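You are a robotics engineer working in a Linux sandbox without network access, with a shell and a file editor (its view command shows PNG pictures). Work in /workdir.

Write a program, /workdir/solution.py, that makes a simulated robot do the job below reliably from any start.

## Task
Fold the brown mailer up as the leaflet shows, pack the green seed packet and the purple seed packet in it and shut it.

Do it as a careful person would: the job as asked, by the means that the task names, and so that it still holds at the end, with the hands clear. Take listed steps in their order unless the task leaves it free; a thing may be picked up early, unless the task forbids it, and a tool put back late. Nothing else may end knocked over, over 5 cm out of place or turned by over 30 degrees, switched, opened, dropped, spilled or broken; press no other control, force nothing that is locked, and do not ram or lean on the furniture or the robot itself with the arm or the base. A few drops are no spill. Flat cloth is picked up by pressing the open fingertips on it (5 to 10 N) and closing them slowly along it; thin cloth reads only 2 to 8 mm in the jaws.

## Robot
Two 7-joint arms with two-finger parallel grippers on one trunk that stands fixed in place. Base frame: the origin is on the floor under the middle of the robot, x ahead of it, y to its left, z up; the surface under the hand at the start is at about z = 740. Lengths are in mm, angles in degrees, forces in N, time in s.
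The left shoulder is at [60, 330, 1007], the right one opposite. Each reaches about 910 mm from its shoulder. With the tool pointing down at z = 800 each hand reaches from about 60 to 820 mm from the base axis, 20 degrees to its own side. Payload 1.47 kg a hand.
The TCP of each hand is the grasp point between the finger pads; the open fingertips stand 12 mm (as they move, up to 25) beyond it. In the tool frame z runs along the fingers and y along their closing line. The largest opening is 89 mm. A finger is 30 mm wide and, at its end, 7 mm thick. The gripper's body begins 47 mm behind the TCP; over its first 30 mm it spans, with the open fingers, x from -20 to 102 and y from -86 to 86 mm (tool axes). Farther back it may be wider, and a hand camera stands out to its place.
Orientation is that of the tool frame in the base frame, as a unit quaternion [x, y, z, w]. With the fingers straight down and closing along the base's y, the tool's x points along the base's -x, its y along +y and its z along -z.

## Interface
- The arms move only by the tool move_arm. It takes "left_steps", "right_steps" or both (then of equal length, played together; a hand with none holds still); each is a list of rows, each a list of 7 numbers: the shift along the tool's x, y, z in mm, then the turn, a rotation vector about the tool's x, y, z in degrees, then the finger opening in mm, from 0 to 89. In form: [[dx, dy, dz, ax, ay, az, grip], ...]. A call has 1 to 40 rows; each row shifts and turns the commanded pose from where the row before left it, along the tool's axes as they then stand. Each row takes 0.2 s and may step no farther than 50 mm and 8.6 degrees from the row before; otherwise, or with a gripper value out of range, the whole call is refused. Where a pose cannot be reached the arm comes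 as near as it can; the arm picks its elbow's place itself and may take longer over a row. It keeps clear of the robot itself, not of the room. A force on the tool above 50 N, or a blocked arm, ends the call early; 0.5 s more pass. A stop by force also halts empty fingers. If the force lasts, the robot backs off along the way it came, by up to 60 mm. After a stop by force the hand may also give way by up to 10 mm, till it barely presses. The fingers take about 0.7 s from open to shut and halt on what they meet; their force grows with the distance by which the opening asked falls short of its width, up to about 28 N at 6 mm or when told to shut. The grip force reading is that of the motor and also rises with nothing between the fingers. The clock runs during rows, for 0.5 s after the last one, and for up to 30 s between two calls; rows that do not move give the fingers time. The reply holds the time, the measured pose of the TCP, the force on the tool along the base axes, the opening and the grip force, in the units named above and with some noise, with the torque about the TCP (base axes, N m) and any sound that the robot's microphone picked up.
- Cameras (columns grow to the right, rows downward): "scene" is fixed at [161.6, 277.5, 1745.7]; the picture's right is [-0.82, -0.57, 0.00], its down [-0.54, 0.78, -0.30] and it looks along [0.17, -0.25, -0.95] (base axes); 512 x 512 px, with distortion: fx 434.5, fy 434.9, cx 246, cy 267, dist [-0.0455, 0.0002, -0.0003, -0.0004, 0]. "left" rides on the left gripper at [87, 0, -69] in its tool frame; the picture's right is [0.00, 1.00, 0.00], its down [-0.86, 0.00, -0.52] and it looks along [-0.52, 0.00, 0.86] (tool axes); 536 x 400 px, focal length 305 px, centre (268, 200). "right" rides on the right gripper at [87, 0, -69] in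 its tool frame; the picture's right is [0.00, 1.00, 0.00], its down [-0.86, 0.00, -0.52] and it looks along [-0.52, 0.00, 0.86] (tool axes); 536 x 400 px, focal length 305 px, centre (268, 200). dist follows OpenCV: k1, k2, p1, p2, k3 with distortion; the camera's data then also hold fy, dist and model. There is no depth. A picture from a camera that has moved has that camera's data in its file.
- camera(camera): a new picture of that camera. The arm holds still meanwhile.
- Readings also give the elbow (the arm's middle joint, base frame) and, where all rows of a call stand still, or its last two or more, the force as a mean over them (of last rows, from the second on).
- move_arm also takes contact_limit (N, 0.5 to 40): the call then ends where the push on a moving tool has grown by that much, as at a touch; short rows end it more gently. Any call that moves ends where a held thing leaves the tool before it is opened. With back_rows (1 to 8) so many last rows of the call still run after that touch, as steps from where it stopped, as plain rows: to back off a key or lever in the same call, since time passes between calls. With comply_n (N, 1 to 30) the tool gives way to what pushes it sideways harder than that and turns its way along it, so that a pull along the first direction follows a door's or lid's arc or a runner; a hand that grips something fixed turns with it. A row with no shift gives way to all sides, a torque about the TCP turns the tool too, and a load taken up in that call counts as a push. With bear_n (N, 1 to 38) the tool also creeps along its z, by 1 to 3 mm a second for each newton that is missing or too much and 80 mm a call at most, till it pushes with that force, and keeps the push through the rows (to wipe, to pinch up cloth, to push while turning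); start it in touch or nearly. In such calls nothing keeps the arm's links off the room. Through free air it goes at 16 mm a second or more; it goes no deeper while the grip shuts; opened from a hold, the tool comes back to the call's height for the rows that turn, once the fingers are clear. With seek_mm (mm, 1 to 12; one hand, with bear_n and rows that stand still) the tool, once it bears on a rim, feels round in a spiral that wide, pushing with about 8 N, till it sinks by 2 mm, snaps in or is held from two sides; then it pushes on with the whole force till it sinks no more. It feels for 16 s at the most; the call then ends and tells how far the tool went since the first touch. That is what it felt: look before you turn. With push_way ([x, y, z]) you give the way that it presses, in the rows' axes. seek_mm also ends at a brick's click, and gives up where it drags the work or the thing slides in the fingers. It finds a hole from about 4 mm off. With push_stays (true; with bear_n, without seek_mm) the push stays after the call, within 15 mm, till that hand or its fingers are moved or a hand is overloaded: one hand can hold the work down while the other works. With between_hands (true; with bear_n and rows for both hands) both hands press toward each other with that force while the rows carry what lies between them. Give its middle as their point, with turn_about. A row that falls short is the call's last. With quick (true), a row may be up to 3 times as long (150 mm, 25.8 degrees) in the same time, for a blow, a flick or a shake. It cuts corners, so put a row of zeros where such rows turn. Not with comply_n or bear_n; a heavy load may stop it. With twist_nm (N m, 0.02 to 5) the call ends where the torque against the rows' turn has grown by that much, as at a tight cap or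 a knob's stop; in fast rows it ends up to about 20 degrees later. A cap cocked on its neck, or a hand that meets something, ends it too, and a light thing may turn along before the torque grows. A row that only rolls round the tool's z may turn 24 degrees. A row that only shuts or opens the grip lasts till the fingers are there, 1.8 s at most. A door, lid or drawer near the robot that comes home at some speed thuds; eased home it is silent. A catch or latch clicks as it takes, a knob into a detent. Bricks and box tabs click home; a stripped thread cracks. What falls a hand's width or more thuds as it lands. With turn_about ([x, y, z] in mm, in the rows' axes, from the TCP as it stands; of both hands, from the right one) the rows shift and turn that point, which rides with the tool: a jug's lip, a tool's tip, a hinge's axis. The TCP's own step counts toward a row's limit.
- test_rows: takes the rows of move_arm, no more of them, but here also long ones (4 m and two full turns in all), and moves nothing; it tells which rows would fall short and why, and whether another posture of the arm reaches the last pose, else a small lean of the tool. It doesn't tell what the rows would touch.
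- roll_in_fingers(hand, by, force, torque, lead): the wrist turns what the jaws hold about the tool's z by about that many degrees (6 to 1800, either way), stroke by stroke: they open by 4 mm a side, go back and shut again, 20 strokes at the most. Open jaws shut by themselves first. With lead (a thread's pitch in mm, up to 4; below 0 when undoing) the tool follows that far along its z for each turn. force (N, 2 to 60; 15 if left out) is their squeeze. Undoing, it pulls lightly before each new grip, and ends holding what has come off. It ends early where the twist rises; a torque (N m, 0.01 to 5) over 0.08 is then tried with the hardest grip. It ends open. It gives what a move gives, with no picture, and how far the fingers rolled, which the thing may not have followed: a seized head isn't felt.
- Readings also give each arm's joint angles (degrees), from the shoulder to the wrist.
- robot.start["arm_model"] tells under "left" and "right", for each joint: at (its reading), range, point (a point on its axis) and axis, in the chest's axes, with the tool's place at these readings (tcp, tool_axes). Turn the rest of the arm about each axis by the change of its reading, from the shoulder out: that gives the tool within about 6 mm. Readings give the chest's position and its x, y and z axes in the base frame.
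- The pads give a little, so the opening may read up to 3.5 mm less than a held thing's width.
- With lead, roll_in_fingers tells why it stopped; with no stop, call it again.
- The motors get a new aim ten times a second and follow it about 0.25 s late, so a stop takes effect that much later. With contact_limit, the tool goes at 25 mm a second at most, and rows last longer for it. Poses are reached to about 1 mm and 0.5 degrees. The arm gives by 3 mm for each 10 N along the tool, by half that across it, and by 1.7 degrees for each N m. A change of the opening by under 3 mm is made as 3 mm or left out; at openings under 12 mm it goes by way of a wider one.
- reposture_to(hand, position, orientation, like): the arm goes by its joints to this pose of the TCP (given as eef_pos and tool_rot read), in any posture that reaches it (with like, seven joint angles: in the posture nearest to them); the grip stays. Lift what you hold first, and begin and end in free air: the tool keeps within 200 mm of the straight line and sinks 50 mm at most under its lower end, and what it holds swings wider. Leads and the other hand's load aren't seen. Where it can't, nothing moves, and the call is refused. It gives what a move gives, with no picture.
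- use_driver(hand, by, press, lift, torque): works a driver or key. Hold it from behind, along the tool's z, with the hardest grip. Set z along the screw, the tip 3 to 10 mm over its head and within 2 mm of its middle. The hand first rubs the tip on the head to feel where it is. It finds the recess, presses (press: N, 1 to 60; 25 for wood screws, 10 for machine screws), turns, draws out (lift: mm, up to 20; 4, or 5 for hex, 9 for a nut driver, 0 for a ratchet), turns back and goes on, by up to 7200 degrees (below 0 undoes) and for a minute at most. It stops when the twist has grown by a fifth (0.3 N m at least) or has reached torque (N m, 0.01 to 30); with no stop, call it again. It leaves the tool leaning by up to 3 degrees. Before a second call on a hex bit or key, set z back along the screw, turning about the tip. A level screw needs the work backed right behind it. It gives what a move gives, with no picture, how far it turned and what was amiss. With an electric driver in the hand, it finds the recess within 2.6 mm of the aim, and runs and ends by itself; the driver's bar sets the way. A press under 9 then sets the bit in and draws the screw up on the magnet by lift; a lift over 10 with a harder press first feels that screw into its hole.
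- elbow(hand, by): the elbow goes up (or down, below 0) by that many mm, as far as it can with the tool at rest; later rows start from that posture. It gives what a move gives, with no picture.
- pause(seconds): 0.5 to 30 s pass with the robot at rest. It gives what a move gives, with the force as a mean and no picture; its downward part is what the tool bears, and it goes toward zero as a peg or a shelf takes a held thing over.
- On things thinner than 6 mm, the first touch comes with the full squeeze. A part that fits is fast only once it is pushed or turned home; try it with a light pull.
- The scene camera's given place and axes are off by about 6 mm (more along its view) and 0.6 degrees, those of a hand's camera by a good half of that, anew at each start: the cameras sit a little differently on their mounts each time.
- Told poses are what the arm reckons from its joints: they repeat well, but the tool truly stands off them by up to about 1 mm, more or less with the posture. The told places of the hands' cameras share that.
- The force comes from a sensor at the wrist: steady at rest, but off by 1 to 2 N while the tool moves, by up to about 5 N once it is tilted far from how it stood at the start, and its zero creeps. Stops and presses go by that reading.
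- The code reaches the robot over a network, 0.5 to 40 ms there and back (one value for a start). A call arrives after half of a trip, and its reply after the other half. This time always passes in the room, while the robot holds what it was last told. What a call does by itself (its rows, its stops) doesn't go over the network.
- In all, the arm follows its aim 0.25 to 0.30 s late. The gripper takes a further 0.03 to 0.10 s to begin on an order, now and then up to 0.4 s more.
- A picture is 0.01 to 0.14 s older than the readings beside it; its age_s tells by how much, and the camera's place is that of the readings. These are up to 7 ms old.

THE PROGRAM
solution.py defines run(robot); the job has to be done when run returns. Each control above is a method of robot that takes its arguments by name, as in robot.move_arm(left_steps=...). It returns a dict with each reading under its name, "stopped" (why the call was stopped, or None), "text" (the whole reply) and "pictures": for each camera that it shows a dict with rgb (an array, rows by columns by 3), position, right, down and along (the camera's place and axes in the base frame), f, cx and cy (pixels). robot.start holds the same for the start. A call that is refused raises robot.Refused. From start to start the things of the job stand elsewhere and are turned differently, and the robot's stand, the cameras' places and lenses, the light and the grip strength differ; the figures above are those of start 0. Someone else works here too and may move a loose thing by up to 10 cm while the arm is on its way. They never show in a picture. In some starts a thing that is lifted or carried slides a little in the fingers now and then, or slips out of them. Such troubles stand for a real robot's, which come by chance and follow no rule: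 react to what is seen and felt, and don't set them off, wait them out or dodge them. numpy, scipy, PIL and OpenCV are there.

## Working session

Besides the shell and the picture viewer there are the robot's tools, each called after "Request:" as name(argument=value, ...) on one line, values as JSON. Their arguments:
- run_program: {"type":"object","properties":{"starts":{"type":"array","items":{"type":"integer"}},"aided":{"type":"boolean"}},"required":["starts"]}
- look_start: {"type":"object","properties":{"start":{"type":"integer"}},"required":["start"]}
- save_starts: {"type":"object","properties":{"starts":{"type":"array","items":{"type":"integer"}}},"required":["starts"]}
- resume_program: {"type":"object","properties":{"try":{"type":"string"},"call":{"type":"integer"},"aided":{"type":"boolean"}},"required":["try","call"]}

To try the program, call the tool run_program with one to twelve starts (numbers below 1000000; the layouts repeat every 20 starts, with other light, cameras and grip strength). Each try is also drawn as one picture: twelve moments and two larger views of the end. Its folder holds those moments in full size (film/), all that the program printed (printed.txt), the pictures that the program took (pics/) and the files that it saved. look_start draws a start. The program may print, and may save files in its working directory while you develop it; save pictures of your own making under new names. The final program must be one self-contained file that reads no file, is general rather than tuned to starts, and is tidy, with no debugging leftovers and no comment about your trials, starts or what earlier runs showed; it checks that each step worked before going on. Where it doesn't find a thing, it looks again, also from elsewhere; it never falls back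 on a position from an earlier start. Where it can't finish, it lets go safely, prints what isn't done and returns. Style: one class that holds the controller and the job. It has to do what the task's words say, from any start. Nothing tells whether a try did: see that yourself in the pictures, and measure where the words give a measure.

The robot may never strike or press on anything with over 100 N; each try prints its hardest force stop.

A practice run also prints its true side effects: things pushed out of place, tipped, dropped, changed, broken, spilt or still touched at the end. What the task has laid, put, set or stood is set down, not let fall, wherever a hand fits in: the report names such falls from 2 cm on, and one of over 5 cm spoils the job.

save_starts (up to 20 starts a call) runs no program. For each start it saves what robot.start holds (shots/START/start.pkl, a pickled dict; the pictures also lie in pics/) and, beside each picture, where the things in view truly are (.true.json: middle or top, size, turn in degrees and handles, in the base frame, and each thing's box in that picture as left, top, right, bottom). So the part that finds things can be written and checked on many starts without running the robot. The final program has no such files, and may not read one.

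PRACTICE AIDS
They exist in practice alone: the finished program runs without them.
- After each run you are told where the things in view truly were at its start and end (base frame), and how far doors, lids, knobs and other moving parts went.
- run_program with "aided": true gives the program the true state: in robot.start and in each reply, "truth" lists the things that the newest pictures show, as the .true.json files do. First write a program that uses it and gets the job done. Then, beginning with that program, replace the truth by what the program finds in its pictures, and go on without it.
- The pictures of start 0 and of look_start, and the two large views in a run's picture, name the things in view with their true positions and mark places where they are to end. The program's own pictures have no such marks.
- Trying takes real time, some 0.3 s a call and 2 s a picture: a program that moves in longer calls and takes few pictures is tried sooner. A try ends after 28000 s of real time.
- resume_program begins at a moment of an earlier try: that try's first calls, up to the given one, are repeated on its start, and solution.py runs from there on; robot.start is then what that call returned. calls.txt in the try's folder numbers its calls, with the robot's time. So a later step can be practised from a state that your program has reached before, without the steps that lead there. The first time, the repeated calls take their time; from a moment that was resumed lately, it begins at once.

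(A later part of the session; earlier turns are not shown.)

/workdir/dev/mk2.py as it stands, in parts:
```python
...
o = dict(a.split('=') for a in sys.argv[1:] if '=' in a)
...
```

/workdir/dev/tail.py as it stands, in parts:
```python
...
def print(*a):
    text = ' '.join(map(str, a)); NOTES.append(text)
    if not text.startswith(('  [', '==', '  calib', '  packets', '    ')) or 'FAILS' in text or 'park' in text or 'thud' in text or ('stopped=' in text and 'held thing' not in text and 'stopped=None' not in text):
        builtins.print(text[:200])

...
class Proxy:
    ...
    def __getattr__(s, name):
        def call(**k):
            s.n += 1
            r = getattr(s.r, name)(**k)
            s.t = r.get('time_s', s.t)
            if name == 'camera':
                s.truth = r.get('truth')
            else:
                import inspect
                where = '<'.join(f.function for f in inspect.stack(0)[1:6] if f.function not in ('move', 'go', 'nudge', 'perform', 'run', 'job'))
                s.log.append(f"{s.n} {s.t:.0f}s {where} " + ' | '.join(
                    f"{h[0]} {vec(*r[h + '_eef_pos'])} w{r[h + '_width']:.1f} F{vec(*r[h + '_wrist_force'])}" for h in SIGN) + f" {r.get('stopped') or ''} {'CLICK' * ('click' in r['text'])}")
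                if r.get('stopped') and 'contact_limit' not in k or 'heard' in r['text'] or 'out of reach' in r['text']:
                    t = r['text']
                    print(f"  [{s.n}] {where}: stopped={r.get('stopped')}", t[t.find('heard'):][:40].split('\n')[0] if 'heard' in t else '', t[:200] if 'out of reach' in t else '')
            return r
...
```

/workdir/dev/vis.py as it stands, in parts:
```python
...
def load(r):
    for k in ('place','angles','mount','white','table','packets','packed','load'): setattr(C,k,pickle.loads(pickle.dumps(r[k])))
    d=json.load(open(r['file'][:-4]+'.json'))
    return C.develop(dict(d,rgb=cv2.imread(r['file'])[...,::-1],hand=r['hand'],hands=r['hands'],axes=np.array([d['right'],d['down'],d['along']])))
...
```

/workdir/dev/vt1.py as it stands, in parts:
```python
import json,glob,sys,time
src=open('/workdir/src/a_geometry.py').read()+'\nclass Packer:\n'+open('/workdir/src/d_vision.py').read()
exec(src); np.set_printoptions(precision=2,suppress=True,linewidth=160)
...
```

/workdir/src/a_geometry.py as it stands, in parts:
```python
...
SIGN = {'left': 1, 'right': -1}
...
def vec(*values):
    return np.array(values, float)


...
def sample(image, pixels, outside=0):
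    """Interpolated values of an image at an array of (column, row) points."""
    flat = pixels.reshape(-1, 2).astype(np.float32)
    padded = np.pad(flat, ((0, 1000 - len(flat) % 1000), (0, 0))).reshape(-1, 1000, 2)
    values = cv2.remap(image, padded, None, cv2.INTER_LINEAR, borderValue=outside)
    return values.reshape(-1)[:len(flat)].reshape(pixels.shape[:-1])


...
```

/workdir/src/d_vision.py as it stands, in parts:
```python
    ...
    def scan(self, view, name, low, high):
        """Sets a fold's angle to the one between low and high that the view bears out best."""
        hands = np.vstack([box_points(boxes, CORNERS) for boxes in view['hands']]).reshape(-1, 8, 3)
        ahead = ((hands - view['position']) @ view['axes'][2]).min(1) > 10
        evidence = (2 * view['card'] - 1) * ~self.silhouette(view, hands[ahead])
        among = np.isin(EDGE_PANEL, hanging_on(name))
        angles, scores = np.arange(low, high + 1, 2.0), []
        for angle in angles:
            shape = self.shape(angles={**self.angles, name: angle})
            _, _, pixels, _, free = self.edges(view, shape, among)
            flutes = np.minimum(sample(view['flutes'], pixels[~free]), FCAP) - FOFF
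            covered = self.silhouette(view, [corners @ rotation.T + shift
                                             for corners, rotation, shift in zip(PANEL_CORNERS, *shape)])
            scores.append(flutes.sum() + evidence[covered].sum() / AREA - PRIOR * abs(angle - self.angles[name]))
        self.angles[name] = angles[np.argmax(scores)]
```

```bash
cd /workdir; cat dev/mk2.py dev/dryall.sh dev/dry3.py; cat dev/vis.py; nproc; free -g
```

```text
"""mk2.py [last=N] [fails=N] [from=RUN:STEP] | final : builds solution.py"""
import sys, glob, zlib, base64, pickle
o = dict(a.split('=') for a in sys.argv[1:] if '=' in a)
src = ''.join(open(f'/workdir/src/{n}.py').read() for n in ('a_geometry', 'b_poses', 'c_motion', 'd_vision', 'd2_finding', 'e_job'))
if 'final' not in sys.argv:
    state = None
    if 'from' in o:
        run, step = o['from'].split(':'); raw = open(glob.glob(f'/workdir/runs/{run}*/state{step}.pkl')[0], 'rb').read()
        state = base64.b64encode(zlib.compress(raw)).decode(); print('resume', glob.glob(f'/workdir/runs/{run}*/state{step}.pkl')[0], 'call', pickle.loads(raw)['n'])
    src += f"\nLAST = {o.get('last', 99)}\nMAX_FAILS = {o.get('fails', 0)}\nPEEK = {o['peek'].split(',') if 'peek' in o else None}\nSTATE = {state!r}\n" + open('/workdir/dev/tail.py').read()
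open('/workdir/solution.py', 'w').write(src); compile(src, 's', 'exec')
export OMP_NUM_THREADS=1 OPENBLAS_NUM_THREADS=1; cd /workdir
A=""; B=""; i=0; for s in ${@:-0 1 2 3 4 5 6 7 8 9 10 11 12 13 14 15 16 17 18 19}; do if [ $((i%2)) = 0 ]; then A="$A $s"; else B="$B $s"; fi; i=$((i+1)); done
python dev/dry3.py $A > /tmp/a.txt 2>&1 & python dev/dry3.py $B > /tmp/b.txt 2>&1; wait; cat /tmp/a.txt /tmp/b.txt | sed 's/\. / /g; s/\.\]/]/g; s/  */ /g; s/<<module>//g' | tr -d "'" | cut -c1-330
exec(open('/workdir/dev/dry2.py').read())
import inspect, traceback
SH={0:(0,0),1:(0,-200),2:(100,-100),3:(0,-200),4:(0,-100),5:(50,0),6:(0,-150),7:(0,0),8:(50,0),9:(0,-100),10:(50,-200),11:(50,-150),12:(100,-50),13:(0,-200),14:(50,-150),15:(50,-200),16:(100,-50),17:(100,-100),18:(100,-100),19:(100,0)}
def layout(s):
    things=[t for f in glob.glob(f'/workdir/shots/{s}/pics/*.true.json') for t in json.load(open(f))['things']]
    m=[t for t in things if t['name']=='brown mailer'][0]; P={tuple(t['centre'][:2]):t['yaw']+90 for t in things if t['name']=='seed packet'}
    d=SH[s]
    for t in things:
        if t['name']=='drive brush': d=(t['centre'][0]-436,t['centre'][1]+173)
    return vec(*m['centre'][:2],wrap(m['yaw']+90)),[vec(*k,v) for k,v in P.items()],d
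class F2(Fake):
    def width(s,h,g):
        if g==44: return 52
        if g==0: return 10 if s.c.duty[h] is None and 'fold_side' in s.where else 3
        return g
    def move_arm(s,left_steps=None,right_steps=None,**k):
        s.where=[f.function for f in inspect.stack(0)[1:9] if f.function not in('move','go','nudge','ease','travel','<module>')]
        r=None; t=s.t+.5+.2*len(left_steps or right_steps)
        n=len(left_steps or right_steps)
        for i in range(0,n,3):
            r=super().move_arm(left_steps and left_steps[i:i+3],right_steps and right_steps[i:i+3])
            B={h:hand_boxes(s.P[h]) for h in SIGN}; L={h:s.c.forearm(h,s.q[h][None])[0] for h in SIGN}
            gap=min(box_distances(B['left'],box_points(B['right'])).min(),box_distances(B['right'],box_points(B['left'])).min())
            arm=arm_room(B['left'],L['left'],B['right'],L['right'])
            pts=np.vstack([box_points(b,CORNERS) for b in B.values()]); H=map_value(s.c.heights,pts); ob=(pts[:,2]-740-H)[H>0].min(initial=99)
            for key,v in (('gap',gap),('arm',arm),('obst',ob)):
                if v<s.mins.get(key,(1e9,))[0]: s.mins[key]=(round(v),'<'.join(s.where[:3]))
        s.t=t; return r
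class Dry(Packer):
    def glance(s,h,*f): return True
    def bear(s,*a,**k): pass
    def hold(s,*a): super().hold(*a); return -0.9
    def snap(s,h): return None
    def note_packets(s,v):
        for c in COLOURS: s.packets.setdefault(c,s.place.copy())
    def find_packet(s,v,c,b=0): return [(1,s.packets[c])]
    def seat_in_hand(s,h): return np.zeros(2)
    def lift_edge(s,*a): super().lift_edge(*a); return True
    def travel(s,h,*g):
        try: super().travel(h,*g)
        except RuntimeError:
            for goal in g[:2]:
                print('   from',s.local(s.aim[h])[0],s.joints(h),'to',s.local(goal)[0],s.solve(h,goal[0][None],goal[1][None]),*s.clearances(h,[s.aim[h],goal]),'other',s.local(s.aim[OTHER[h]])[0],s.duty)
            raise
    def bring(s,p): s.notes.append(f'bring{p}{"".join(h[0] for h in s.carriers(p))}'); super().bring(p)
    def station(s,*a): t=time.time(); h=super().station(*a); s.notes.append(f'{a[0]}:{h[0]}'); return h
    def park(s,c,*a): p=s.packets[c]; super().park(c,*a); s.notes.append(f'PARK{p}->{s.packets[c]}')
def make(n):
    place,P,d=layout(n); c=Dry(F2(pickle.load(open(f'/workdir/shots/{n}/start.pkl','rb')))); c.robot.attach(c); c.robot.where=[]; c.robot.mins={}
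    st=pickle.load(open(glob.glob('/workdir/runs/042_start0/state1.pkl')[0],'rb'))
    for h in SIGN: c.straighten(h,c.home(h)); c.robot.P[h]=list(c.aim[h])
    sh=lambda a: np.roll(a,(round(d[0]/5),round(d[1]/5)),(0,1))
    c.blocked,c.support=sh(st['blocked']),sh(st['support']); c.blocked[:30]=False; c.heights=c.height_map(0); c.place=place
    c.packets=dict(zip(COLOURS,P+[vec(600,-60+d[1],0),vec(300,-60+d[1],0)])); c.notes=[]; return c,d,len(P)
if __name__=='__main__':
  for n in map(int,sys.argv[1:]):
    c,d,k=make(n); t0=time.time(); print(f'--- {n} {c.place}',end='')
    try:
        for title,step in c.steps()[1:]: step(0)
    except Exception as e:
        print('  FAIL',title,str(e),' < '.join(f'{f.name}:{f.lineno}' for f in traceback.extract_tb(e.__traceback__)[:0:-1]))
    print('  ',' '.join(c.notes).replace('bring',''),end=''); print('  ',{k:v for k,v in c.robot.mins.items() if v[0]<{'gap':5,'arm':10,'obst':-10}[k]},f't={c.robot.t:.0f} cpu={time.time()-t0:.0f}',flush=True)
"""vis.py RUN N [N...] [crop=..]: overlays (green truth, red state before) on saved pictures"""
exec(open('/workdir/dev/dry2.py').read())
def records(run):
    d=glob.glob(f'/workdir/runs/{run}*')[0]; R=pickle.load(open(d+'/seen.pkl','rb'))
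    files=sorted(f for f in glob.glob(d+'/pics/*.png') if '/000_' not in f); byn={int(f.split('/')[-1].split('_')[0]):f for f in files}
    files=[byn[k] for k in sorted(byn)]
    for r,f in zip(R,files[-len(R):]): r['file']=f
    return {r['n']:r for r in R}
C=starter(0)
def load(r):
    for k in ('place','angles','mount','white','table','packets','packed','load'): setattr(C,k,pickle.loads(pickle.dumps(r[k])))
    d=json.load(open(r['file'][:-4]+'.json'))
    return C.develop(dict(d,rgb=cv2.imread(r['file'])[...,::-1],hand=r['hand'],hands=r['hands'],axes=np.array([d['right'],d['down'],d['along']])))
def true_state(r):
    t=r['truth']; return (t['place'] if t['place'] is not None else r['place']), {**r['angles'],**t['angles']}
def draw(v,states,k=3,crop=None):
    im=cv2.resize(np.ascontiguousarray(v['rgb'][...,::-1]),None,fx=k,fy=k,interpolation=cv2.INTER_CUBIC)
    for (place,angles),col in states:
        _,_,px,n,free=C.edges(v,C.shape(place,angles))
        for p,f in zip(px,free): cv2.circle(im,tuple(np.int32((p+.5)*k)),2,col if f else tuple(255 if i==0 else c for i,c in enumerate(col)),-1)
    if crop is not None:
        p=C.project(v,C.world((vec(*crop[:3]),np.eye(3),0),states[0][0][0])[0])*k; h=int(crop[3]*k)
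        im=cv2.getRectSubPix(im,(2*h,2*h),tuple(map(float,p)))
    return im
if __name__=='__main__':
    o=dict(a.split('=') for a in sys.argv[2:] if '=' in a); R=records(sys.argv[1]); ims=[]
    for n in [int(a) for a in sys.argv[2:] if '=' not in a]:
        v=load(R[n]); crop=eval(o['crop']) if 'crop' in o else None; k=float(o.get('k',3 if crop else 1.4))
        ims.append(draw(v,[(true_state(R[n]),(0,255,0))],k,crop))
        if 'raw' in o: ims.append(draw(v,[(true_state(R[n]),(0,255,0))][:1] and [((true_state(R[n])[0],true_state(R[n])[1]),(0,255,0))],k,crop) if 0 else cv2.getRectSubPix(cv2.resize(np.ascontiguousarray(v['rgb'][...,::-1]),None,fx=k,fy=k,interpolation=cv2.INTER_CUBIC),ims[-1].shape[1::-1],tuple(map(float,C.project(v,C.world((vec(*crop[:3]),np.eye(3),0),true_state(R[n])[0])[0])*k))))
    cols=int(o.get('cols',2)); ims+= [ims[0]*0]*(-len(ims)%cols)
    cv2.imwrite('/tmp/m.png',np.vstack([np.hstack(ims[i:i+cols]) for i in range(0,len(ims),cols)]))
2
               total        used        free      shared  buff/cache   available
Mem:               3           0           3           0           0           3
Swap:              0           0           0
```

```bash
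cd /workdir; for s in 100 109 112 117; do echo "--- $s"; cut -c1-230 runs/053_start$s/notes.txt | grep -v " sees " | head -70; done
```

```text
--- 100
== 0 find the mailer call 0 t=0 cpu=0
  calibrated table 740.0 [ 3.3 -1.5 -7.4  0.3 -0.4  0. ] [-3.9  2.8 -5.4 -0.4  0.3 -0. ] q=0.90 at [305.3 152.3  -1. ] err [ 1.3  0.3 -0. ] 
  packets {'green': array([ 263. , -120.4,   17.1]), 'purple': array([453.5, -81.8, 108.3])} white {'left': array([0.9, 0.9, 0.8]), 'right': array([1.1, 1. , 1. ])}
== 1 fold the front wall up call 24 t=48 cpu=3
  [24] bring [305.3 152.3  -1. ] -> [325. 145.   0.] by ['left', 'right']
  [84] travel<look<fold_front: stopped=None  time_s: 150.0
left_eef_pos: [364.2, 147.5, 761.4]
left_tool_rot: [0.928, -0.001, -0.372, -0.001]
left_wrist_force: [3.9, 0.4, 20.0]
left_wrist_torque: [0.04, -0.57, 0.01]
left_width: 89.1
left_finger_
fold the front wall up: a pose is out of reach
     after_stop:734 < move:721 < move:2002 < travel:837 < look:913 < fold_front:1437 [84]
== 2 fold the back wall up call 115 t=220 cpu=7
  [118] bring [326.7 146.8   0.3] -> [385. 190. -10.] by ['right']
  [196] let_go: stopped=stopped in row 3 (left hand): the held thing left the tool; the commanded pose is now the measured one  
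== 3 turn the first two ears in call 198 t=368 cpu=10
== 4 turn the other two ears in call 213 t=417 cpu=11
  [213] bring [388.6 190.8 -10.1] -> [400. 190.   0.] by ['right']
== 5 fold the first side call 248 t=494 cpu=13
  [248] bring [401.7 188.8  -0.7] -> [400. 220. -40.] by ['left']
  [308] set_grip<roll_side_in<fold_side: stopped=stopped in row 1 (left hand): the held thing left the tool; the commanded pose is now the measured one heard: click 
== 6 fold the second side call 325 t=644 cpu=18
  [325] bring [404.4 223.2 -39.1] -> [400. 220. -10.] by ['left']
  [381] travel<look<roll_side_in: stopped=None  time_s: 759.6
left_eef_pos: [361.5, 274.1, 789.7]
left_tool_rot: [0.759, 0.638, -0.098, 0.087]
left_wrist_force: [-0.2, -0.1, 7.7]
left_wrist_torque: [-0.1, -0.01, -0.09]
left_width: 2.7
left_finger_f
fold the second side: a pose is out of reach
     after_stop:734 < move:721 < move:2002 < travel:837 < look:913 < roll_side_in:1595 < fold_side:1550 [381]
  [382] back_off<back_off: stopped=None  time_s: 760.3
left_eef_pos: [361.5, 274.1, 789.7]
left_tool_rot: [0.759, 0.638, -0.098, 0.087]
left_wrist_force: [-0.3, 0.2, 7.1]
left_wrist_torque: [0.16, -0.05, 0.05]
left_width: 2.7
left_finger_for
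backing off: a pose is out of reach
  [392] set_grip<pinch<take_up: stopped=None heard: click 
== 7 pack the green packet call 409 t=807 cpu=26
  [422] in hand [0.9 1.2] [(264.0, -121.0, 749.0, 197.0, 0)]
  [427] in hand [0.6 3.5] [(373.0, 57.0, 776.0, -9.0, 1), (455.0, -81.0, 749.0, -72.0, 0)]
  [430] in hand [1.5 2.6] [(388.0, 222.0, 833.0, -10.0, 0)]
== 8 pack the purple packet call 440 t=860 cpu=28
pack the purple packet: the fingers met something at the purple packet
     pick:1666 < pack:1732 [448]
  [462] in hand [-3.5  5.8] [(402.0, 219.0, 752.0, -10.0, 0), (523.0, -72.0, 749.0, -69.0, 0)]
  [467] in hand [-0.8  5.8] [(402.0, 219.0, 752.0, -10.0, 0), (375.0, 56.0, 776.0, 171.0, 0)]
  [470] in hand [1.  6.4] [(402.0, 219.0, 752.0, -10.0, 0), (392.0, 221.0, 830.0, 171.0, 0)]
== 9 fold the first wing call 480 t=942 cpu=30
  [480] bring [401.8 219.4  -9.8] -> [400. 115.  20.] by ['left']
== 10 shut the lid call 512 t=1016 cpu=36
shut the lid: the lid stands at 13 degrees only
     check:1411 < tip_lid:1843 < shut:1805 [547]
  [548] back_off<back_off: stopped=stopped in row 3 (left hand): the held thing left the tool; the commanded pose is now the measured one  
  [556] l FAILS q=0.15 at [404.7 115.   19.7] err [-0.3 -1.  -0.3] F=92/66 L=12/27 RWi=64/94
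  [561] l FAILS q=0.19 at [405.4 115.6  19.3] err [ 0.4 -0.4 -0.7] F=92/66 L=12/27 RWi=64/94
  [565] l FAILS q=0.14 at [405.7 115.7  19.2] err [ 0.7 -0.3 -0.8] F=92/66 L=11/27 RWi=64/94
shut the lid: the mailer does not keep its place
     hover:1337 < hold:1341 < shut:1797 [567]
too many failures
--- 109
== 0 find the mailer call 0 t=0 cpu=0
  calibrated table 740.0 [-1.4  2.6 -6.4  0.4 -0.1 -0.4] [-2.6  3.1 -1.3  0.3  0.1 -0.1] q=0.96 at [308.8 130.4  11.5] err [ 0.8  0.4 -0.5] 
  packets {'green': array([ 329.4, -199.1,   11.4]), 'purple': array([488.2, -77.8,  78.5])} white {'left': array([0.8, 0.9, 0.8]), 'right': array([1., 1., 1.])}
== 1 fold the front wall up call 24 t=48 cpu=3
  [24] bring [308.8 130.4  11.5] -> [325. 130.  10.] by ['left', 'right']
== 2 fold the back wall up call 87 t=153 cpu=5
  [90] bring [326.  130.   10.7] -> [355. 130.  10.] by ['right']
  [175] let_go: stopped=stopped in row 3 (right hand): the held thing left the tool; the commanded pose is now the measured one  
== 3 turn the first two ears in call 177 t=313 cpu=8
  [177] bring [357.6 131.7  10. ] -> [385. 160.   0.] by ['left']
== 4 turn the other two ears in call 199 t=376 cpu=10
== 5 fold the first side call 225 t=441 cpu=11
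  [258] drive_home<roll_side_in: stopped=stopped in row 1 (right hand): the held thing left the tool; the commanded pose is now the measured one  
  [282] travel<look<roll_side_in: stopped=None heard: click 
== 6 fold the second side call 296 t=577 cpu=14
  [296] bring [389.4 161.9   0.4] -> [385.  40.  10.] by ['left']
  [333] drive_home<roll_side_in: stopped=stopped in row 1 (left hand): the held thing left the tool; the commanded pose is now the measured one  
  [355] travel<look<roll_side_in: stopped=None heard: click 
== 7 pack the green packet call 369 t=717 cpu=17
  [369] bring [388.3  37.9  10. ] -> [385.  70. -10.] by ['right']
  [390] in hand [-2.4  2.7] [(331.0, -198.0, 749.0, 12.0, 0), (491.0, -76.0, 749.0, 258.0, 0)]
  [395] in hand [-3.9  4.3] [(353.0, -89.0, 777.0, 170.0, 1), (491.0, -76.0, 749.0, 258.0, 0)]
  [398] in hand [-4.1  4.7] [(369.0, 74.0, 833.0, 170.0, 0), (491.0, -76.0, 749.0, 258.0, 0)]
== 8 pack the purple packet call 408 t=786 cpu=19
  [418] in hand [1.4 8.1] [(381.0, 70.0, 752.0, 170.0, 0), (489.0, -76.0, 749.0, 258.0, 0)]
  [424] in hand [-3.9  5.9] [(381.0, 70.0, 752.0, 170.0, 0), (351.0, -90.0, 776.0, 169.0, 0)]
  [425] travel<lay_in<pack: stopped=stopped in row 6 (right hand): the held thing left the tool; the commanded pose is now the measured one heard: thud 
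pack the purple packet: the packet slipped out of the fingers
     after_stop:732 < move:721 < move:2002 < travel:837 < lay_in:1750 < pack:1737 [425]
  [445] in hand [-5.5  5.5] [(381.0, 70.0, 752.0, 170.0, 0), (351.0, -88.0, 749.0, 170.0, 0)]
  [450] in hand [-3.6  5.7] [(381.0, 70.0, 752.0, 170.0, 0), (353.0, -90.0, 777.0, 170.0, 0)]
  [453] in hand [-5.   5.6] [(381.0, 70.0, 752.0, 170.0, 0), (372.0, 74.0, 831.0, 169.0, 0)]
== 9 fold the first wing call 463 t=903 cpu=22
  [463] bring [382.3  74.2 -10.7] -> [430.  70.  10.] by ['left']
fold the first wing: the right hand met something in its way
     ease:747 < pinch:1358 < take_up:1501 < fold_wing:1783 [480]
== 10 shut the lid call 503 t=996 cpu=28
shut the lid: the lid stands at 13 degrees only
     check:1411 < tip_lid:1843 < shut:1805 [538]
  [539] back_off<back_off: stopped=stopped in row 3 (left hand): the held thing left the tool; the commanded pose is now the measured one  
shut the lid: the lid stands at 13 degrees only
     check:1411 < tip_lid:1843 < shut:1805 [562]
  [563] back_off<back_off: stopped=stopped in row 3 (left hand): the held thing left the tool; the commanded pose is now the measured one  
shut the lid: the right hand finds no free way
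     travel:845 < crease_flap:1819 < shut:1803 [579]
too many failures
--- 112
== 0 find the mailer call 0 t=0 cpu=0
  calibrated table 740.0 [ 0.6 -3.8 -3.9  0.1 -0.3 -0.3] [ 4.3  1.6 -9.8  0.2 -0.3  0.1] q=0.98 at [485.9 198.7 -30.4] err [-0.1 -0.3 -0.4] 
  packets {'green': array([460.4, -52.7, 149.8]), 'purple': array([ 581.1, -117.9,   75.6])} white {'left': array([1., 1., 1.]), 'right': array([1.1, 1.1, 1. ])}
== 1 fold the front wall up call 23 t=46 cpu=3
  [23] bring [485.9 198.7 -30.4] -> [430. 220. -40.] by ['left', 'right']
  [46] bring [446.3 215.6 -36.6] -> [430. 220. -40.] by ['left', 'right']
  [76] travel<fold_front: stopped=None  time_s: 135.5
left_eef_pos: [468.7, 194.6, 761.0]
left_tool_rot: [0.876, -0.308, -0.351, -0.124]
left_wrist_force: [-3.0, 2.1, 25.3]
left_wrist_torque: [-0.47, -0.21, -0.02]
left_width: 89.2
left_fing
fold the front wall up: a pose is out of reach
     after_stop:734 < move:721 < move:2002 < travel:837 < fold_front:1425 [76]
  [91] travel<fold_front: stopped=stopped in row 21 (left hand): the arm was blocked (hand on something outside); the commanded pose is now the measured one  time_s: 167.1
left_eef_pos: [470.3, 193.6, 761.8]
left_tool_rot: [0.875, -0.31, -0.35, -0.125]
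left_wrist_force: [0.6, 0.1, 1.8]
left_wrist_torque: [-0.02, 0.04, -0.02]
left_width: 88.8
left_finger_fo
fold the front wall up: stopped in row 21 (left hand): the arm was blocked (hand on something outside); the commanded pose is now the measured one
     after_stop:734 < move:721 < move:2002 < travel:837 < fold_front:1425 [91]
  [107] travel<fold_front: stopped=None  time_s: 199.5
left_eef_pos: [471.5, 193.5, 761.3]
left_tool_rot: [0.876, -0.309, -0.35, -0.124]
left_wrist_force: [-2.5, 0.5, 24.3]
left_wrist_torque: [-0.31, -0.18, -0.02]
left_width: 89.2
left_finge
fold the front wall up: a pose is out of reach
     after_stop:734 < move:721 < move:2002 < travel:837 < fold_front:1425 [107]
  [111] bring [441.3 217.3 -38.7] -> [430. 220. -40.] by ['left', 'right']
  [144] travel<fold_front: stopped=None  time_s: 267.5
left_eef_pos: [466.0, 192.4, 761.1]
left_tool_rot: [0.873, -0.314, -0.35, -0.126]
left_wrist_force: [-2.9, 0.6, 24.9]
left_wrist_torque: [-0.44, -0.27, -0.06]
left_width: 89.2
left_finge
fold the front wall up: a pose is out of reach
     after_stop:734 < move:721 < move:2002 < travel:837 < fold_front:1425 [144]
  [160] travel<fold_front: stopped=stopped in row 28 (left hand): the arm was blocked (hand on something outside); the commanded pose is now the measured one  time_s: 301.1
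left_eef_pos: [468.0, 194.0, 761.9]
left_tool_rot: [0.873, -0.316, -0.349, -0.127]
left_wrist_force: [0.2, 0.5, 2.2]
left_wrist_torque: [-0.12, 0.06, 0.05]
left_width: 88.8
left_finger_f
fold the front wall up: stopped in row 28 (left hand): the arm was blocked (hand on something outside); the commanded pose is now the measured one
     after_stop:734 < move:721 < move:2002 < travel:837 < fold_front:1425 [160]
too many failures
--- 117
== 0 find the mailer call 0 t=0 cpu=0
  calibrated table 740.0 [ 2.6  1.2 -2.2  0.1 -0.4 -0.4] [-2.2  0.6  4.1  0.3 -0.  -0.4] q=0.90 at [439.7 146.7  59.9] err [ 0.7 -0.3 -0.1] 
  packets {'green': array([395.7, -29.7,  76. ]), 'purple': array([ 514.5, -105.7,   13.6])} white {'left': array([1.1, 1. , 1. ]), 'right': array([1. , 1. , 0.9])}
== 1 fold the front wall up call 23 t=45 cpu=3
  [23] bring [439.7 146.7  59.9] -> [460. 175.  10.] by ['left', 'right']
  [47] bring [452.1 170.9  24.4] -> [460. 175.  10.] by ['left', 'right']
  [71] bring [455.8 173.8  16.1] -> [460. 175.  10.] by ['left', 'right']
== 2 fold the back wall up call 135 t=222 cpu=6
  [138] park green from [396.1 -29.4  76.2]
  [144] in hand [-0.   0.7] [(398.0, -30.0, 749.0, 77.0, 0), (516.0, -104.0, 749.0, 194.0, 0)]
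  [151] parked at [ 375.1 -214.9   75.1] [(373.0, -217.0, 749.0, 75.0, 0), (516.0, -104.0, 749.0, 194.0, 0)]
  [151] bring [462.5 175.1  13.4] -> [445. 160.  10.] by ['left']
  [231] let_go: stopped=stopped in row 3 (right hand): the held thing left the tool; the commanded pose is now the measured one  
== 3 turn the first two ears in call 233 t=391 cpu=10
== 4 turn the other two ears in call 248 t=442 cpu=12
  [248] bring [449.5 158.9   9.5] -> [445. 145.  10.] by ['left']
== 5 fold the first side call 281 t=519 cpu=13
  [281] bring [447.7 146.1   9.9] -> [475. 160.  30.] by ['right']
  [328] ease<roll_side_in: stopped=stopped in row 1 (left hand): the held thing left the tool; the commanded pose is now the measured one heard: click 
== 6 fold the second side call 347 t=652 cpu=16
  [347] bring [476.1 161.4  30.2] -> [430. 145.   0.] by ['right']
  [402] roll_side_in: stopped=stopped in row 3 (right hand): the held thing left the tool; the commanded pose is now the measured one  
fold the second side: the right side springs open again
     roll_side_in:1598 < fold_side:1550 [407]
  [453] bear: stopped=None heard: click 
== 7 pack the green packet call 461 t=878 cpu=21
  [474] in hand [-0.4  2.1] [(372.0, -217.0, 749.0, 74.0, 0), (516.0, -104.0, 749.0, 194.0, 0)]
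  [479] in hand [1.2 1.5] [(434.0, -20.0, 777.0, 180.0, 0), (516.0, -104.0, 749.0, 194.0, 0)]
  [482] in hand [1.8 1.6] [(422.0, 146.0, 831.0, 180.0, 0), (516.0, -104.0, 749.0, 194.0, 0)]
== 8 pack the purple packet call 493 t=935 cpu=22
  [503] in hand [-1.3  3.8] [(433.0, 146.0, 752.0, 180.0, 0), (516.0, -104.0, 749.0, 194.0, 0)]
  [508] in hand [1.4 1.6] [(433.0, 146.0, 752.0, 180.0, 0), (433.0, -19.0, 777.0, 1.0, 0)]
  [511] in hand [1.8 4.1] [(433.0, 146.0, 752.0, 180.0, 0), (424.0, 145.0, 829.0, 0.0, 0)]
== 9 fold the first wing call 521 t=993 cpu=23
  [521] bring [432.9 145.4  -0.2] -> [430. 100.  10.] by ['left']
fold the first wing: the left hand met something in its way
     ease:747 < pinch:1358 < bring:1382 < bring:2026 < station:1161 < fold_wing:1783 [524]
  [528] bring [431.9 145.6   0.5] -> [430. 100.  10.] by ['left']
fold the first wing: the left hand met something in its way
     ease:747 < pinch:1358 < bring:1382 < bring:2026 < station:1161 < fold_wing:1783 [531]
  [534] bring [432.  145.6   0.4] -> [430. 100.  10.] by ['left']
fold the first wing: the left hand met something in its way
     ease:747 < pinch:1358 < bring:1382 < bring:2026 < station:1161 < fold_wing:1783 [537]
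  [540] bring [432.4 144.6   0.6] -> [430. 100.  10.] by ['left']
fold the first wing: the left hand met something in its way
     ease:747 < pinch:1358 < bring:1382 < bring:2026 < station:1161 < fold_wing:1783 [543]
too many failures
```

```bash
cd /workdir; ls runs/053_start100; sed -n '80,86p;379,383p' runs/053_start100/calls.txt | cut -c1-400; grep -n "^8[2-5] \|^38[0-2] " runs/053_start100/log.txt; sed -n '74,78p;89,92p' runs/053_start112/calls.txt | cut -c1-400;  grep -n "^7[3-7] \|^9[01] " runs/053_start112/log.txt; cat dev/dry2.py dev/dry.py; python - <<'E'
import pickle
s=pickle.load(open('/workdir/shots/0/start.pkl','rb'))
import pprint; pprint.pprint(s['arm_model'], width=200, compact=True)
E
```

```text
calls.txt
film
film.png
log.txt
notes.txt
pics
printed.txt
seen.pkl
solution.py
state1.pkl
state10.pkl
state2.pkl
state3.pkl
state4.pkl
state5.pkl
state6.pkl
state7.pkl
state8.pkl
state9.pkl
80 126.2 s move_arm
81 141.7 s pause
82 144.6 s move_arm
83 145.6 s move_arm
84 150.0 s move_arm
85 152.0 s move_arm
86 155.4 s move_arm
379 755.5 s move_arm
380 756.9 s move_arm
381 759.6 s move_arm
382 760.3 s move_arm
383 762.7 s move_arm
70:82 145s fold_front l [364.3 147.6 761.4] w89.1 F[ 4.   0.5 20.3] | r [264.7 120.3 813.9] w49.6 F[-0.3  0.4 -0.8]  
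71:83 146s fold_front l [364.3 147.6 761.4] w89.1 F[ 3.9  0.7 20.3] | r [264.8 119.7 874.1] w49.6 F[-0.2  0.  -1.2]  
72:84 150s travel<look<fold_front l [364.2 147.5 761.4] w89.1 F[ 3.9  0.4 20. ] | r [282.6  93.5 964.9] w0.0 F[-0.1  0.8 -0.7]  
73:85 152s back_off<back_off l [393.6 148.7 823.7] w88.7 F[ 0.2  0.1 -0.1] | r [282.6  93.2 964.4] w0.0 F[-0.1  0.4 -0.8]  
342:380 757s roll_side_in l [361.5 274.1 789.7] w2.7 F[0.1 0.1 6.7] | r [373.7 147.4 847.6] w25.2 F[-0.2 -0.5 -0.7]  
343:381 760s travel<look<roll_side_in l [361.5 274.1 789.7] w2.7 F[-0.2 -0.1  7.7] | r [370.2 153.4 933. ] w0.0 F[ 0.  -0.1 -0.6]  
344:382 760s back_off<back_off l [361.5 274.1 789.7] w2.7 F[-0.3  0.2  7.1] | r [369.9 153.1 933.4] w0.0 F[ 0.  -0.1 -0.5]  
74 126.9 s move_arm
75 127.6 s move_arm
76 135.5 s move_arm
77 137.4 s move_arm
78 140.1 s move_arm
89 158.8 s move_arm
90 159.6 s move_arm
91 167.1 s move_arm
92 169.8 s move_arm
60:73 126s bear l [468.7 194.6 761.1] w88.8 F[-5.4  2.9 21.1] | r [ 331.1 -419.4 1071.6] w0.0 F[ 0.   0.  -0.4]  
61:74 127s bear l [468.7 194.6 761.1] w89.2 F[-4.8  1.2 23.2] | r [ 331.1 -419.4 1071.6] w0.0 F[ 0.2  0.2 -0.1]  
62:75 128s bear l [468.7 194.6 761. ] w89.2 F[-3.2  2.4 25. ] | r [ 331.2 -419.4 1071.6] w0.0 F[ 0.1  0.1 -0.3]  
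63:76 136s travel<fold_front l [468.7 194.6 761. ] w89.2 F[-3.   2.1 25.3] | r [276.6 144.8 961.8] w88.8 F[ 0.  -0.3 -0.4]  
64:77 137s back_off<back_off l [493.6 174.1 821.6] w88.8 F[ 0.3 -0.4  0.2] | r [277.1 144.4 962. ] w88.8 F[-0.3 -0.2 -0.2]  
75:90 160s bear l [469.7 193.4 761.1] w89.2 F[-3.5  0.8 24.4] | r [ 327.8 -419.9 1068.6] w0.0 F[0.3 0.  0.1]  
76:91 167s travel<fold_front l [470.3 193.6 761.8] w88.8 F[0.6 0.1 1.8] | r [240.6 114.7 999.8] w88.8 F[-0.3 -1.1 -1.3] stopped in row 21 (left hand): the arm was blocked (hand on something outside); the commanded pose is now the measured one 
"""dry2.py START|RUN [first step]: kinematic dry run of src with stubbed vision and forces"""
import sys, pickle, glob, time, json
sys.path.insert(0,'/workdir/dev')
src = ''.join(open(f'/workdir/src/{n}.py').read() for n in ('a_geometry', 'b_poses', 'c_motion', 'd_vision', 'd2_finding', 'e_job'))
open('/tmp/sol.py','w').write(src); exec(compile(src,'/tmp/sol.py','exec')); np.set_printoptions(precision=1, suppress=True, linewidth=200)
class Fake:
    class Refused(Exception): pass
    def __init__(s, start):
        s.start = start; s.t = 0; s.n = 0; s.warn=[]
    def attach(s, c):
        s.c = c; s.P = {h: list(c.aim[h]) for h in SIGN}; s.q = {h: vec(*s.start[h + '_joint angles']) for h in SIGN}
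    def rep(s):
        d = {'stopped': None, 'text': '', 'time_s': s.t}; s.n += 1
        for h, (p, R, g) in s.P.items():
            d.update({h + '_eef_pos': p, h + '_tool_rot': Rotation.from_matrix(R).as_quat(), h + '_width': s.width(h, g), h + '_wrist_force': [0, 0, 0], h + '_joint angles': s.q[h]})
        return d
    def width(s, h, g):
        return g
    def move_arm(s, left_steps=None, right_steps=None, **k):
        for h, rows in (('left', left_steps), ('right', right_steps)):
            way = []
            for r in rows or []:
                assert np.linalg.norm(r[:3]) <= 50 and np.linalg.norm(r[3:6]) <= 8.6 and 0 <= r[6] <= 89, r
                p, R, g = s.P[h]; s.P[h] = [p + R @ vec(*r[:3]), R @ Rotation.from_rotvec(r[3:6], degrees=True).as_matrix(), r[6]]; way.append(s.P[h])
            if rows:
                q, spare = s.c.solve(h, np.array([w[0] for w in way]), np.array([w[1] for w in way]))
                jump = np.abs(np.diff(np.vstack([s.q[h], q])[:, 6])).max()
                if spare.min() < 2 or jump > 100:
                    import inspect
                    print('   IK', h, round(spare.min()), round(jump), q[spare.argmin()], [f.function for f in inspect.stack(0)[2:6]])
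                s.q[h] = q[-1]
        s.t += .5 + .2 * len(left_steps or right_steps); return s.rep()
    def reposture_to(s, hand, position, orientation, like=None):
        s.t += 3; s.q[hand] = vec(*like); return s.rep()
    def pause(s, seconds): s.t += seconds; return s.rep()
def starter(s):
    c = Packer(Fake(pickle.load(open(f'/workdir/shots/{s}/start.pkl', 'rb')))); c.robot.attach(c); return c
"""dry.py EXP [func]: runs an experiment on a fake robot (kinematics only)"""
import sys, pickle, numpy as np
src=''.join(open(f'/workdir/dev/{n}.py').read() for n in ('lib1','geom','model',sys.argv[1]))
G={}; exec(src,G); Rot=G['Rot']; V=G['V']
class Fake:
    dry=True
    def __init__(s):
        st=pickle.load(open('/workdir/shots/7/start.pkl','rb')); s.start=st; s.t=0
        s.P={h:[V(*st[h+'_eef_pos']),Rot.from_quat(st[h+'_tool_rot']).as_matrix(),89.] for h in G['HANDS']}
        s.arm={h:G['Arm'](st['arm_model'][h],V(0,0,1007)) for h in G['HANDS']}; s.q={h:V(*st[h+'_joint angles']) for h in G['HANDS']}; s.n=0
    def track(s,h):
        q,e=s.arm[h].ik(*s.P[h][:2],s.q[h]); s.q[h]=q; m=np.minimum(q-s.arm[h].lim[:,0],s.arm[h].lim[:,1]-q)
        if e>1 or m.min()<8: print('   IK',h,s.n,s.P[h][0],q,round(e,1))
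    def rep(s):
        d={'stopped':None,'text':'','time_s':s.t}
        for h,(p,R,g) in s.P.items():
            d.update({h+'_eef_pos':p,h+'_tool_rot':Rot.from_matrix(R).as_quat(),h+'_width':g,h+'_wrist_force':[0,0,0],h+'_wrist_torque':[0,0,0],h+'_joint angles':[0]*7,h+'_finger_force':0})
        return d
    def move_arm(s,left_steps=None,right_steps=None,**k):
        for h,rows in (('left',left_steps),('right',right_steps)):
            for r in rows or []:
                p,R,g=s.P[h]; s.P[h]=[p+R@V(*r[:3]),R@Rot.from_rotvec(r[3:6],degrees=True).as_matrix(),r[6]]
            if rows: s.track(h)
        s.n+=1; s.t+=.5+.2*len(left_steps or right_steps); return s.rep()
    def reposture_to(s,hand,position,orientation,like=None):
        s.P[hand][:2]=V(*position),Rot.from_quat(orientation).as_matrix(); s.t+=3; s.q[hand]=V(*like); s.n+=1; return s.rep()
    def pause(s,seconds): s.t+=seconds; return s.rep()
    def camera(s,camera): return {'pictures':{camera:None}}
G['run'](Fake())
{'left': {'at': [53.61, -29.04, -41.79, 127.01, -19.46, 76.26, -159.56],
          'axis': [[0.0, 0.0, -1.0], [0.805, 0.5933, 0.0], [0.288, -0.3908, -0.8743], [0.2545, 0.9114, -0.3235], [-0.9106, 0.3385, 0.2373], [0.3485, 0.9373, 0.0001], [-0.0002, 0.0, 1.0]],
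          'point': [[60.0, 330.0, 0.0], [60.0, 330.0, 0.0], [-24.4, 444.5, 256.2], [24.1, 437.7, 275.2], [361.2, 339.9, 264.9], [361.2, 339.9, 264.9], [432.5, 313.5, 167.9]],
          'range': [[-175.0, 175.0], [-116.0, 118.0], [-175.0, 175.0], [-3.0, 181.0], [-175.0, 175.0], [-95.0, 178.0], [-175.0, 175.0]],
          'slides': [False, False, False, False, False, False, False],
          'tcp': [432.5, 313.5, 18.1],
          'tool_axes': [[-1.0, -0.0008, -0.0002], [-0.0008, 1.0, 0.0], [0.0002, 0.0, -1.0]]},
 'right': {'at': [40.92, -12.48, -2.13, 115.09, -0.49, 77.37, -141.08],
           'axis': [[0.0, 0.0, 1.0], [-0.655, 0.7556, 0.0], [-0.1633, -0.1415, 0.9764], [-0.6272, 0.7788, 0.008], [0.759, 0.6134, -0.2185], [-0.6286, 0.7777, -0.0004], [0.0004, -0.0001, -1.0]],
           'point': [[60.0, -330.0, 0.0], [60.0, -330.0, 0.0], [12.2, -371.5, 286.1], [52.1, -339.4, 297.4], [325.7, -119.1, 298.2], [325.7, -119.1, 298.2], [384.8, -71.4, 201.2]],
           'range': [[-175.0, 175.0], [-116.0, 118.0], [-175.0, 175.0], [-3.0, 181.0], [-175.0, 175.0], [-95.0, 178.0], [-175.0, 175.0]],
           'slides': [False, False, False, False, False, False, False],
           'tcp': [384.9, -71.4, 51.4],
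           'tool_axes': [[-1.0, -0.0005, -0.0004], [-0.0005, 1.0, -0.0001], [0.0004, -0.0001, -1.0]]}}
```

```bash
cd /workdir; python - <<'E'
import re
p='src/d_vision.py'; s=open(p).read()
s=s.replace("np.minimum(sample(view['flutes'], pixels[~free]), FCAP) - FOFF","np.minimum(sample(view['flutes'], pixels[~free]), 1) - 0.5")
s=s.replace("evidence[covered].sum() / AREA - PRIOR * abs","evidence[covered].sum() / 20 - 0.03 * abs")
open(p,'w').write(s)
p='dev/tail.py'; s=open(p).read()
s=s.replace("""t[:200] if 'out of reach' in t else '')""","""[l for l in t.split('\\n') if 'out of reach' in l] or '', *([vec(*r[h + '_joint angles']) for h in SIGN] if 'out of reach' in t else []))""")
s=s.replace("""            s.n += 1
            r = getattr(s.r, name)(**k)
""","""            if TESTROWS and name == 'move_arm' and max(map(len, (v for v in k.values() if isinstance(v, list)))) > 8:
                s.n += 1
                t = s.r.test_rows(**{a: b for a, b in k.items() if a.endswith('steps')})
                builtins.print(s.n, {a: b for a, b in t.items() if a not in ('text', 'pictures')} if s.n < 30 else '', t['text'][:600])
            s.n += 1
            r = getattr(s.r, name)(**k)
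""")
s=s.replace("builtins.print(text[:200])","builtins.print(text[:500])")
open(p,'w').write(s)
p='dev/mk2.py'; s=open(p).read()
s=s.replace('\\nSTATE = ','\\nTESTROWS = {o.get(\'testrows\', 0)}\\nSTATE = ')
open(p,'w').write(s)
E
python dev/mk2.py from=053_start100:1 last=1 fails=0 testrows=1
```

```text
resume /workdir/runs/053_start100/state1.pkl call 24
```

Request:
resume_program(try="053_start100", call=24, aided=true)

```text
start 100: the program ran to its end; ended at 150 s after 69 calls; force stops 0; side effects: seed box is still touched; seed box lid is still touched; picture: runs/054_start100/film.png
truly, at the start (base frame, mm): brown mailer middle [304.0, 152.0, 741.0], turned -91.0 degrees; brown mailer inside top [308.0, 152.0, 743.0], turned -91.0 degrees; seed packet middle [455.0, -81.0, 749.0], turned -162.0 degrees; drive brush middle [436.0, -173.0, 769.0], turned -90.0 degrees; short brush middle [420.0, -241.0, 769.0], turned -90.0 degrees; brown mailer left back ear middle [384.0, 247.0, 741.0], turned to 0.0 degrees (shut 90.0, open 0.0); roller rest middle [420.0, -206.0, 747.0], turned -90.0 degrees; brown mailer left lid wing middle [463.0, 238.0, 741.0], turned to 0.0 degrees (shut 90.0, open 0.0); brown mailer back wall middle [384.0, 151.0, 741.0], turned to -0.0 degrees (shut 90.0, open 0.0); brown mailer lid middle [462.0, 149.0, 741.0], turned to -0.0 degrees (shut 90.0, open 0.0); brown mailer left outer wall middle [306.0, 261.0, 741.0], turned to -0.0 degrees (shut 90.0, open 0.0); brown mailer left wall top middle [307.0, 295.0, 741.0], turned to -0.0 degrees (shut 90.0, open 0.0); brown mailer tuck flap middle [536.0, 148.0, 741.0], turned to -0.0 degrees (shut 90.0, open 0.0); brown mailer left inner wall middle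 [307.0, 328.0, 741.0], turned to -0.0 degrees (shut 90.0, open 0.0); brown mailer right inner wall middle [301.0, -24.0, 741.0], turned to -0.0 degrees (shut 90.0, open 0.0); brown mailer right lid wing middle [460.0, 60.0, 741.0], turned to 0.0 degrees (shut 90.0, open 0.0)
truly, at the end (base frame, mm): brown mailer middle [325.0, 147.0, 741.0], turned -90.0 degrees; seed packet middle [263.0, -120.0, 749.0], turned 107.0 degrees; brown mailer inside top [329.0, 147.0, 743.0], turned -90.0 degrees; seed packet middle [455.0, -81.0, 749.0], turned -162.0 degrees; brown mailer back wall middle [405.0, 147.0, 741.0], turned to 0.0 degrees (shut 90.0, open 0.0); brown mailer front wall middle [275.0, 146.0, 772.0], turned to 87.5 degrees (shut 90.0, open 0.0); brown mailer left back ear middle [402.0, 243.0, 742.0], turned to 0.1 degrees (shut 90.0, open 0.0); brown mailer right back ear middle [403.0, 51.0, 742.0], turned to 0.2 degrees (shut 90.0, open 0.0); brown mailer left outer wall middle [324.0, 256.0, 742.0], turned to 0.1 degrees (shut 90.0, open 0.0); brown mailer right outer wall middle [325.0, 38.0, 742.0], turned to 0.1 degrees (shut 90.0, open 0.0); brown mailer lid middle [482.0, 148.0, 741.0], turned to -0.0 degrees (shut 90.0, open 0.0); brown mailer left front ear middle [269.0, 242.0, 770.0], turned to -13.4 degrees (shut 90.0, open 0.0); brown mailer right front ear middle [270.0, 51.0, 770.0], turned to -13.4 degrees (shut 90.0, open 0.0); brown mailer right lid wing middle [483.0, 58.0, 742.0], turned to 0.1 degrees (shut 90.0, open 0.0); brown mailer left wall top middle [324.0, 290.0, 742.0], turned to 0.4 degrees (shut 90.0, open 0.0); brown mailer right wall top middle [326.0, 4.0, 742.0], turned to 0.3 degrees (shut 90.0, open 0.0)
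truly, parts that move: brown mailer left back ear turns from 90 (shut) to 0 (open) degrees: 0 at the start, 0 to 0.1 on the way, 0.1 at the end; brown mailer left lid wing turns from 90 (shut) to 0 (open) degrees: 0 at the start, 0 to 0 on the way, 0 at the end; brown mailer back wall turns from 90 (shut) to 0 (open) degrees: -0 at the start, -0 to -0 on the way, 0 at the end; brown mailer lid turns from 90 (shut) to 0 (open) degrees: -0 at the start, -0 to -0 on the way, -0 at the end; brown mailer left outer wall turns from 90 (shut) to 0 (open) degrees: -0 at the start, -0 to 0.6 on the way, 0.1 at the end; brown mailer left wall top turns from 90 (shut) to 0 (open) degrees: -0 at the start, -0 to 0.5 on the way, 0.4 at the end; brown mailer tuck flap turns from 90 (shut) to 0 (open) degrees: -0 at the start, -0 to -0 on the way, -0 at the end; brown mailer left inner wall turns from 90 (shut) to 0 (open) degrees: -0 at the start, -0 to -0 on the way, -0 at the end
': 'turns', 'axis': [-1.0, 0.02, 0.0], 'pivot': [459.0, 82.0, 741.0], 'now': 0.0, 'shut_open': [90.0, 0.0]}, {'name': 'brown mailer right outer wall', 'centre': [302.0, 43.0, 741.0], 'moves': 'turns', 'axis': [-1.0, 0.02, 0.0], 'pivot': [303.0, 74.0, 741.0], 'now': -0.0, 'shut_open': [90.0, 0.0]}, {'name': 'brown mailer right wall top', 'centre': [302.0, 9.0, 741.0], 'moves': 'turns', 'axis': [-1.0, 0.02, 0.0], 'pivot': [302.0, 13.0, 741.0], 'now': -0.0, 'shut_open': [90.0, 0.0]}, {'name': 'brown mailer left back ear', 'centre': [384.0, 247.0, 741.0], 'handles': [[381.0, 263.0, 741.0]], 'moves': 'turns', 'axis': [1.0, -0.02, 0.0], 'pivot': [386.0, 226.0, 741.0], 'now': 0.0, 'shut_open': [90.0, 0.0]}, {'name': 'brown mailer left lid wing', 'centre': [463.0, 238.0, 741.0], 'handles': [[473.0, 260.0, 741.0]],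 'moves': 'turns', 'axis': [1.0, -0.02, 0.0], 'pivot': [461.0, 216.0, 741.0], 'now': 0.0, 'shut_open': [90.0, 0.0]}, {'name': 'brown mailer tuck flap', 'centre': [536.0, 148.0, 741.0], 'handles': [[555.0, 148.0, 741.0]], 'moves': 'turns', 'axis': [-0.02, -1.0, 0.0], 'pivot': [509.0, 148.0, 741.0], 'now': -0.0, 'shut_open': [90.0, 0.0]}, {'name': 'brown mailer right inner wall', 'centre': [301.0, -24.0, 741.0], 'handles': [[301.0, -46.0, 741.0]], 'moves': 'turns', 'axis': [-1.0, 0.02, 0.0], 'pivot': [302.0, 6.0, 741.0], 'now': -0.0, 'shut_open': [90.0, 0.0]}, {'name': 'brown mailer front wall', 'centre': [225.0, 154.0, 741.0], 'moves': 'turns', 'axis': [0.02, 1.0, 0.0], 'pivot': [255.0, 153.0, 741.0], 'now': 0.0, 'shut_open': [90.0, 0.0]}, {'name': 'brown mailer left outer wall', 'centre': [306.0, 261.0, 741.0], 'moves': 'turns', 'axis': [1.0, -0.02, 0.0], 'pivot': [306.0, 231.0, 741.0], 'now': -0.0, 'shut_open': [90.0, 0.0]}, {'name': 'brown mailer right front ear', 'centre': [224.0, 57.0, 741.0], 'handles': [[228.0, 42.0, 741.0]], 'moves': 'turns', 'axis': [-1.0, 0.02, 0.0], 'pivot': [223.0, 79.0, 741.0], 'now': -0.0, 'shut_open': [90.0, 0.0]}]} every row is in reach
33  every row is in reach
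50  every row is in reach
52  every row is in reach
56  every row is in reach
66  every row is in reach
82  every row is in reach
89  every row is in reach
92  right hand would fall short: row 19, 20 (row 19: the arm would meet the other arm; short by 5.0 mm and 7.0 degrees; no clear posture reaches the last pose from here; it does with the tool turned by [8.0, -11.0, 6.0] degrees about the base axes)
fold the front wall up: a pose is out of reach
too many failures
```

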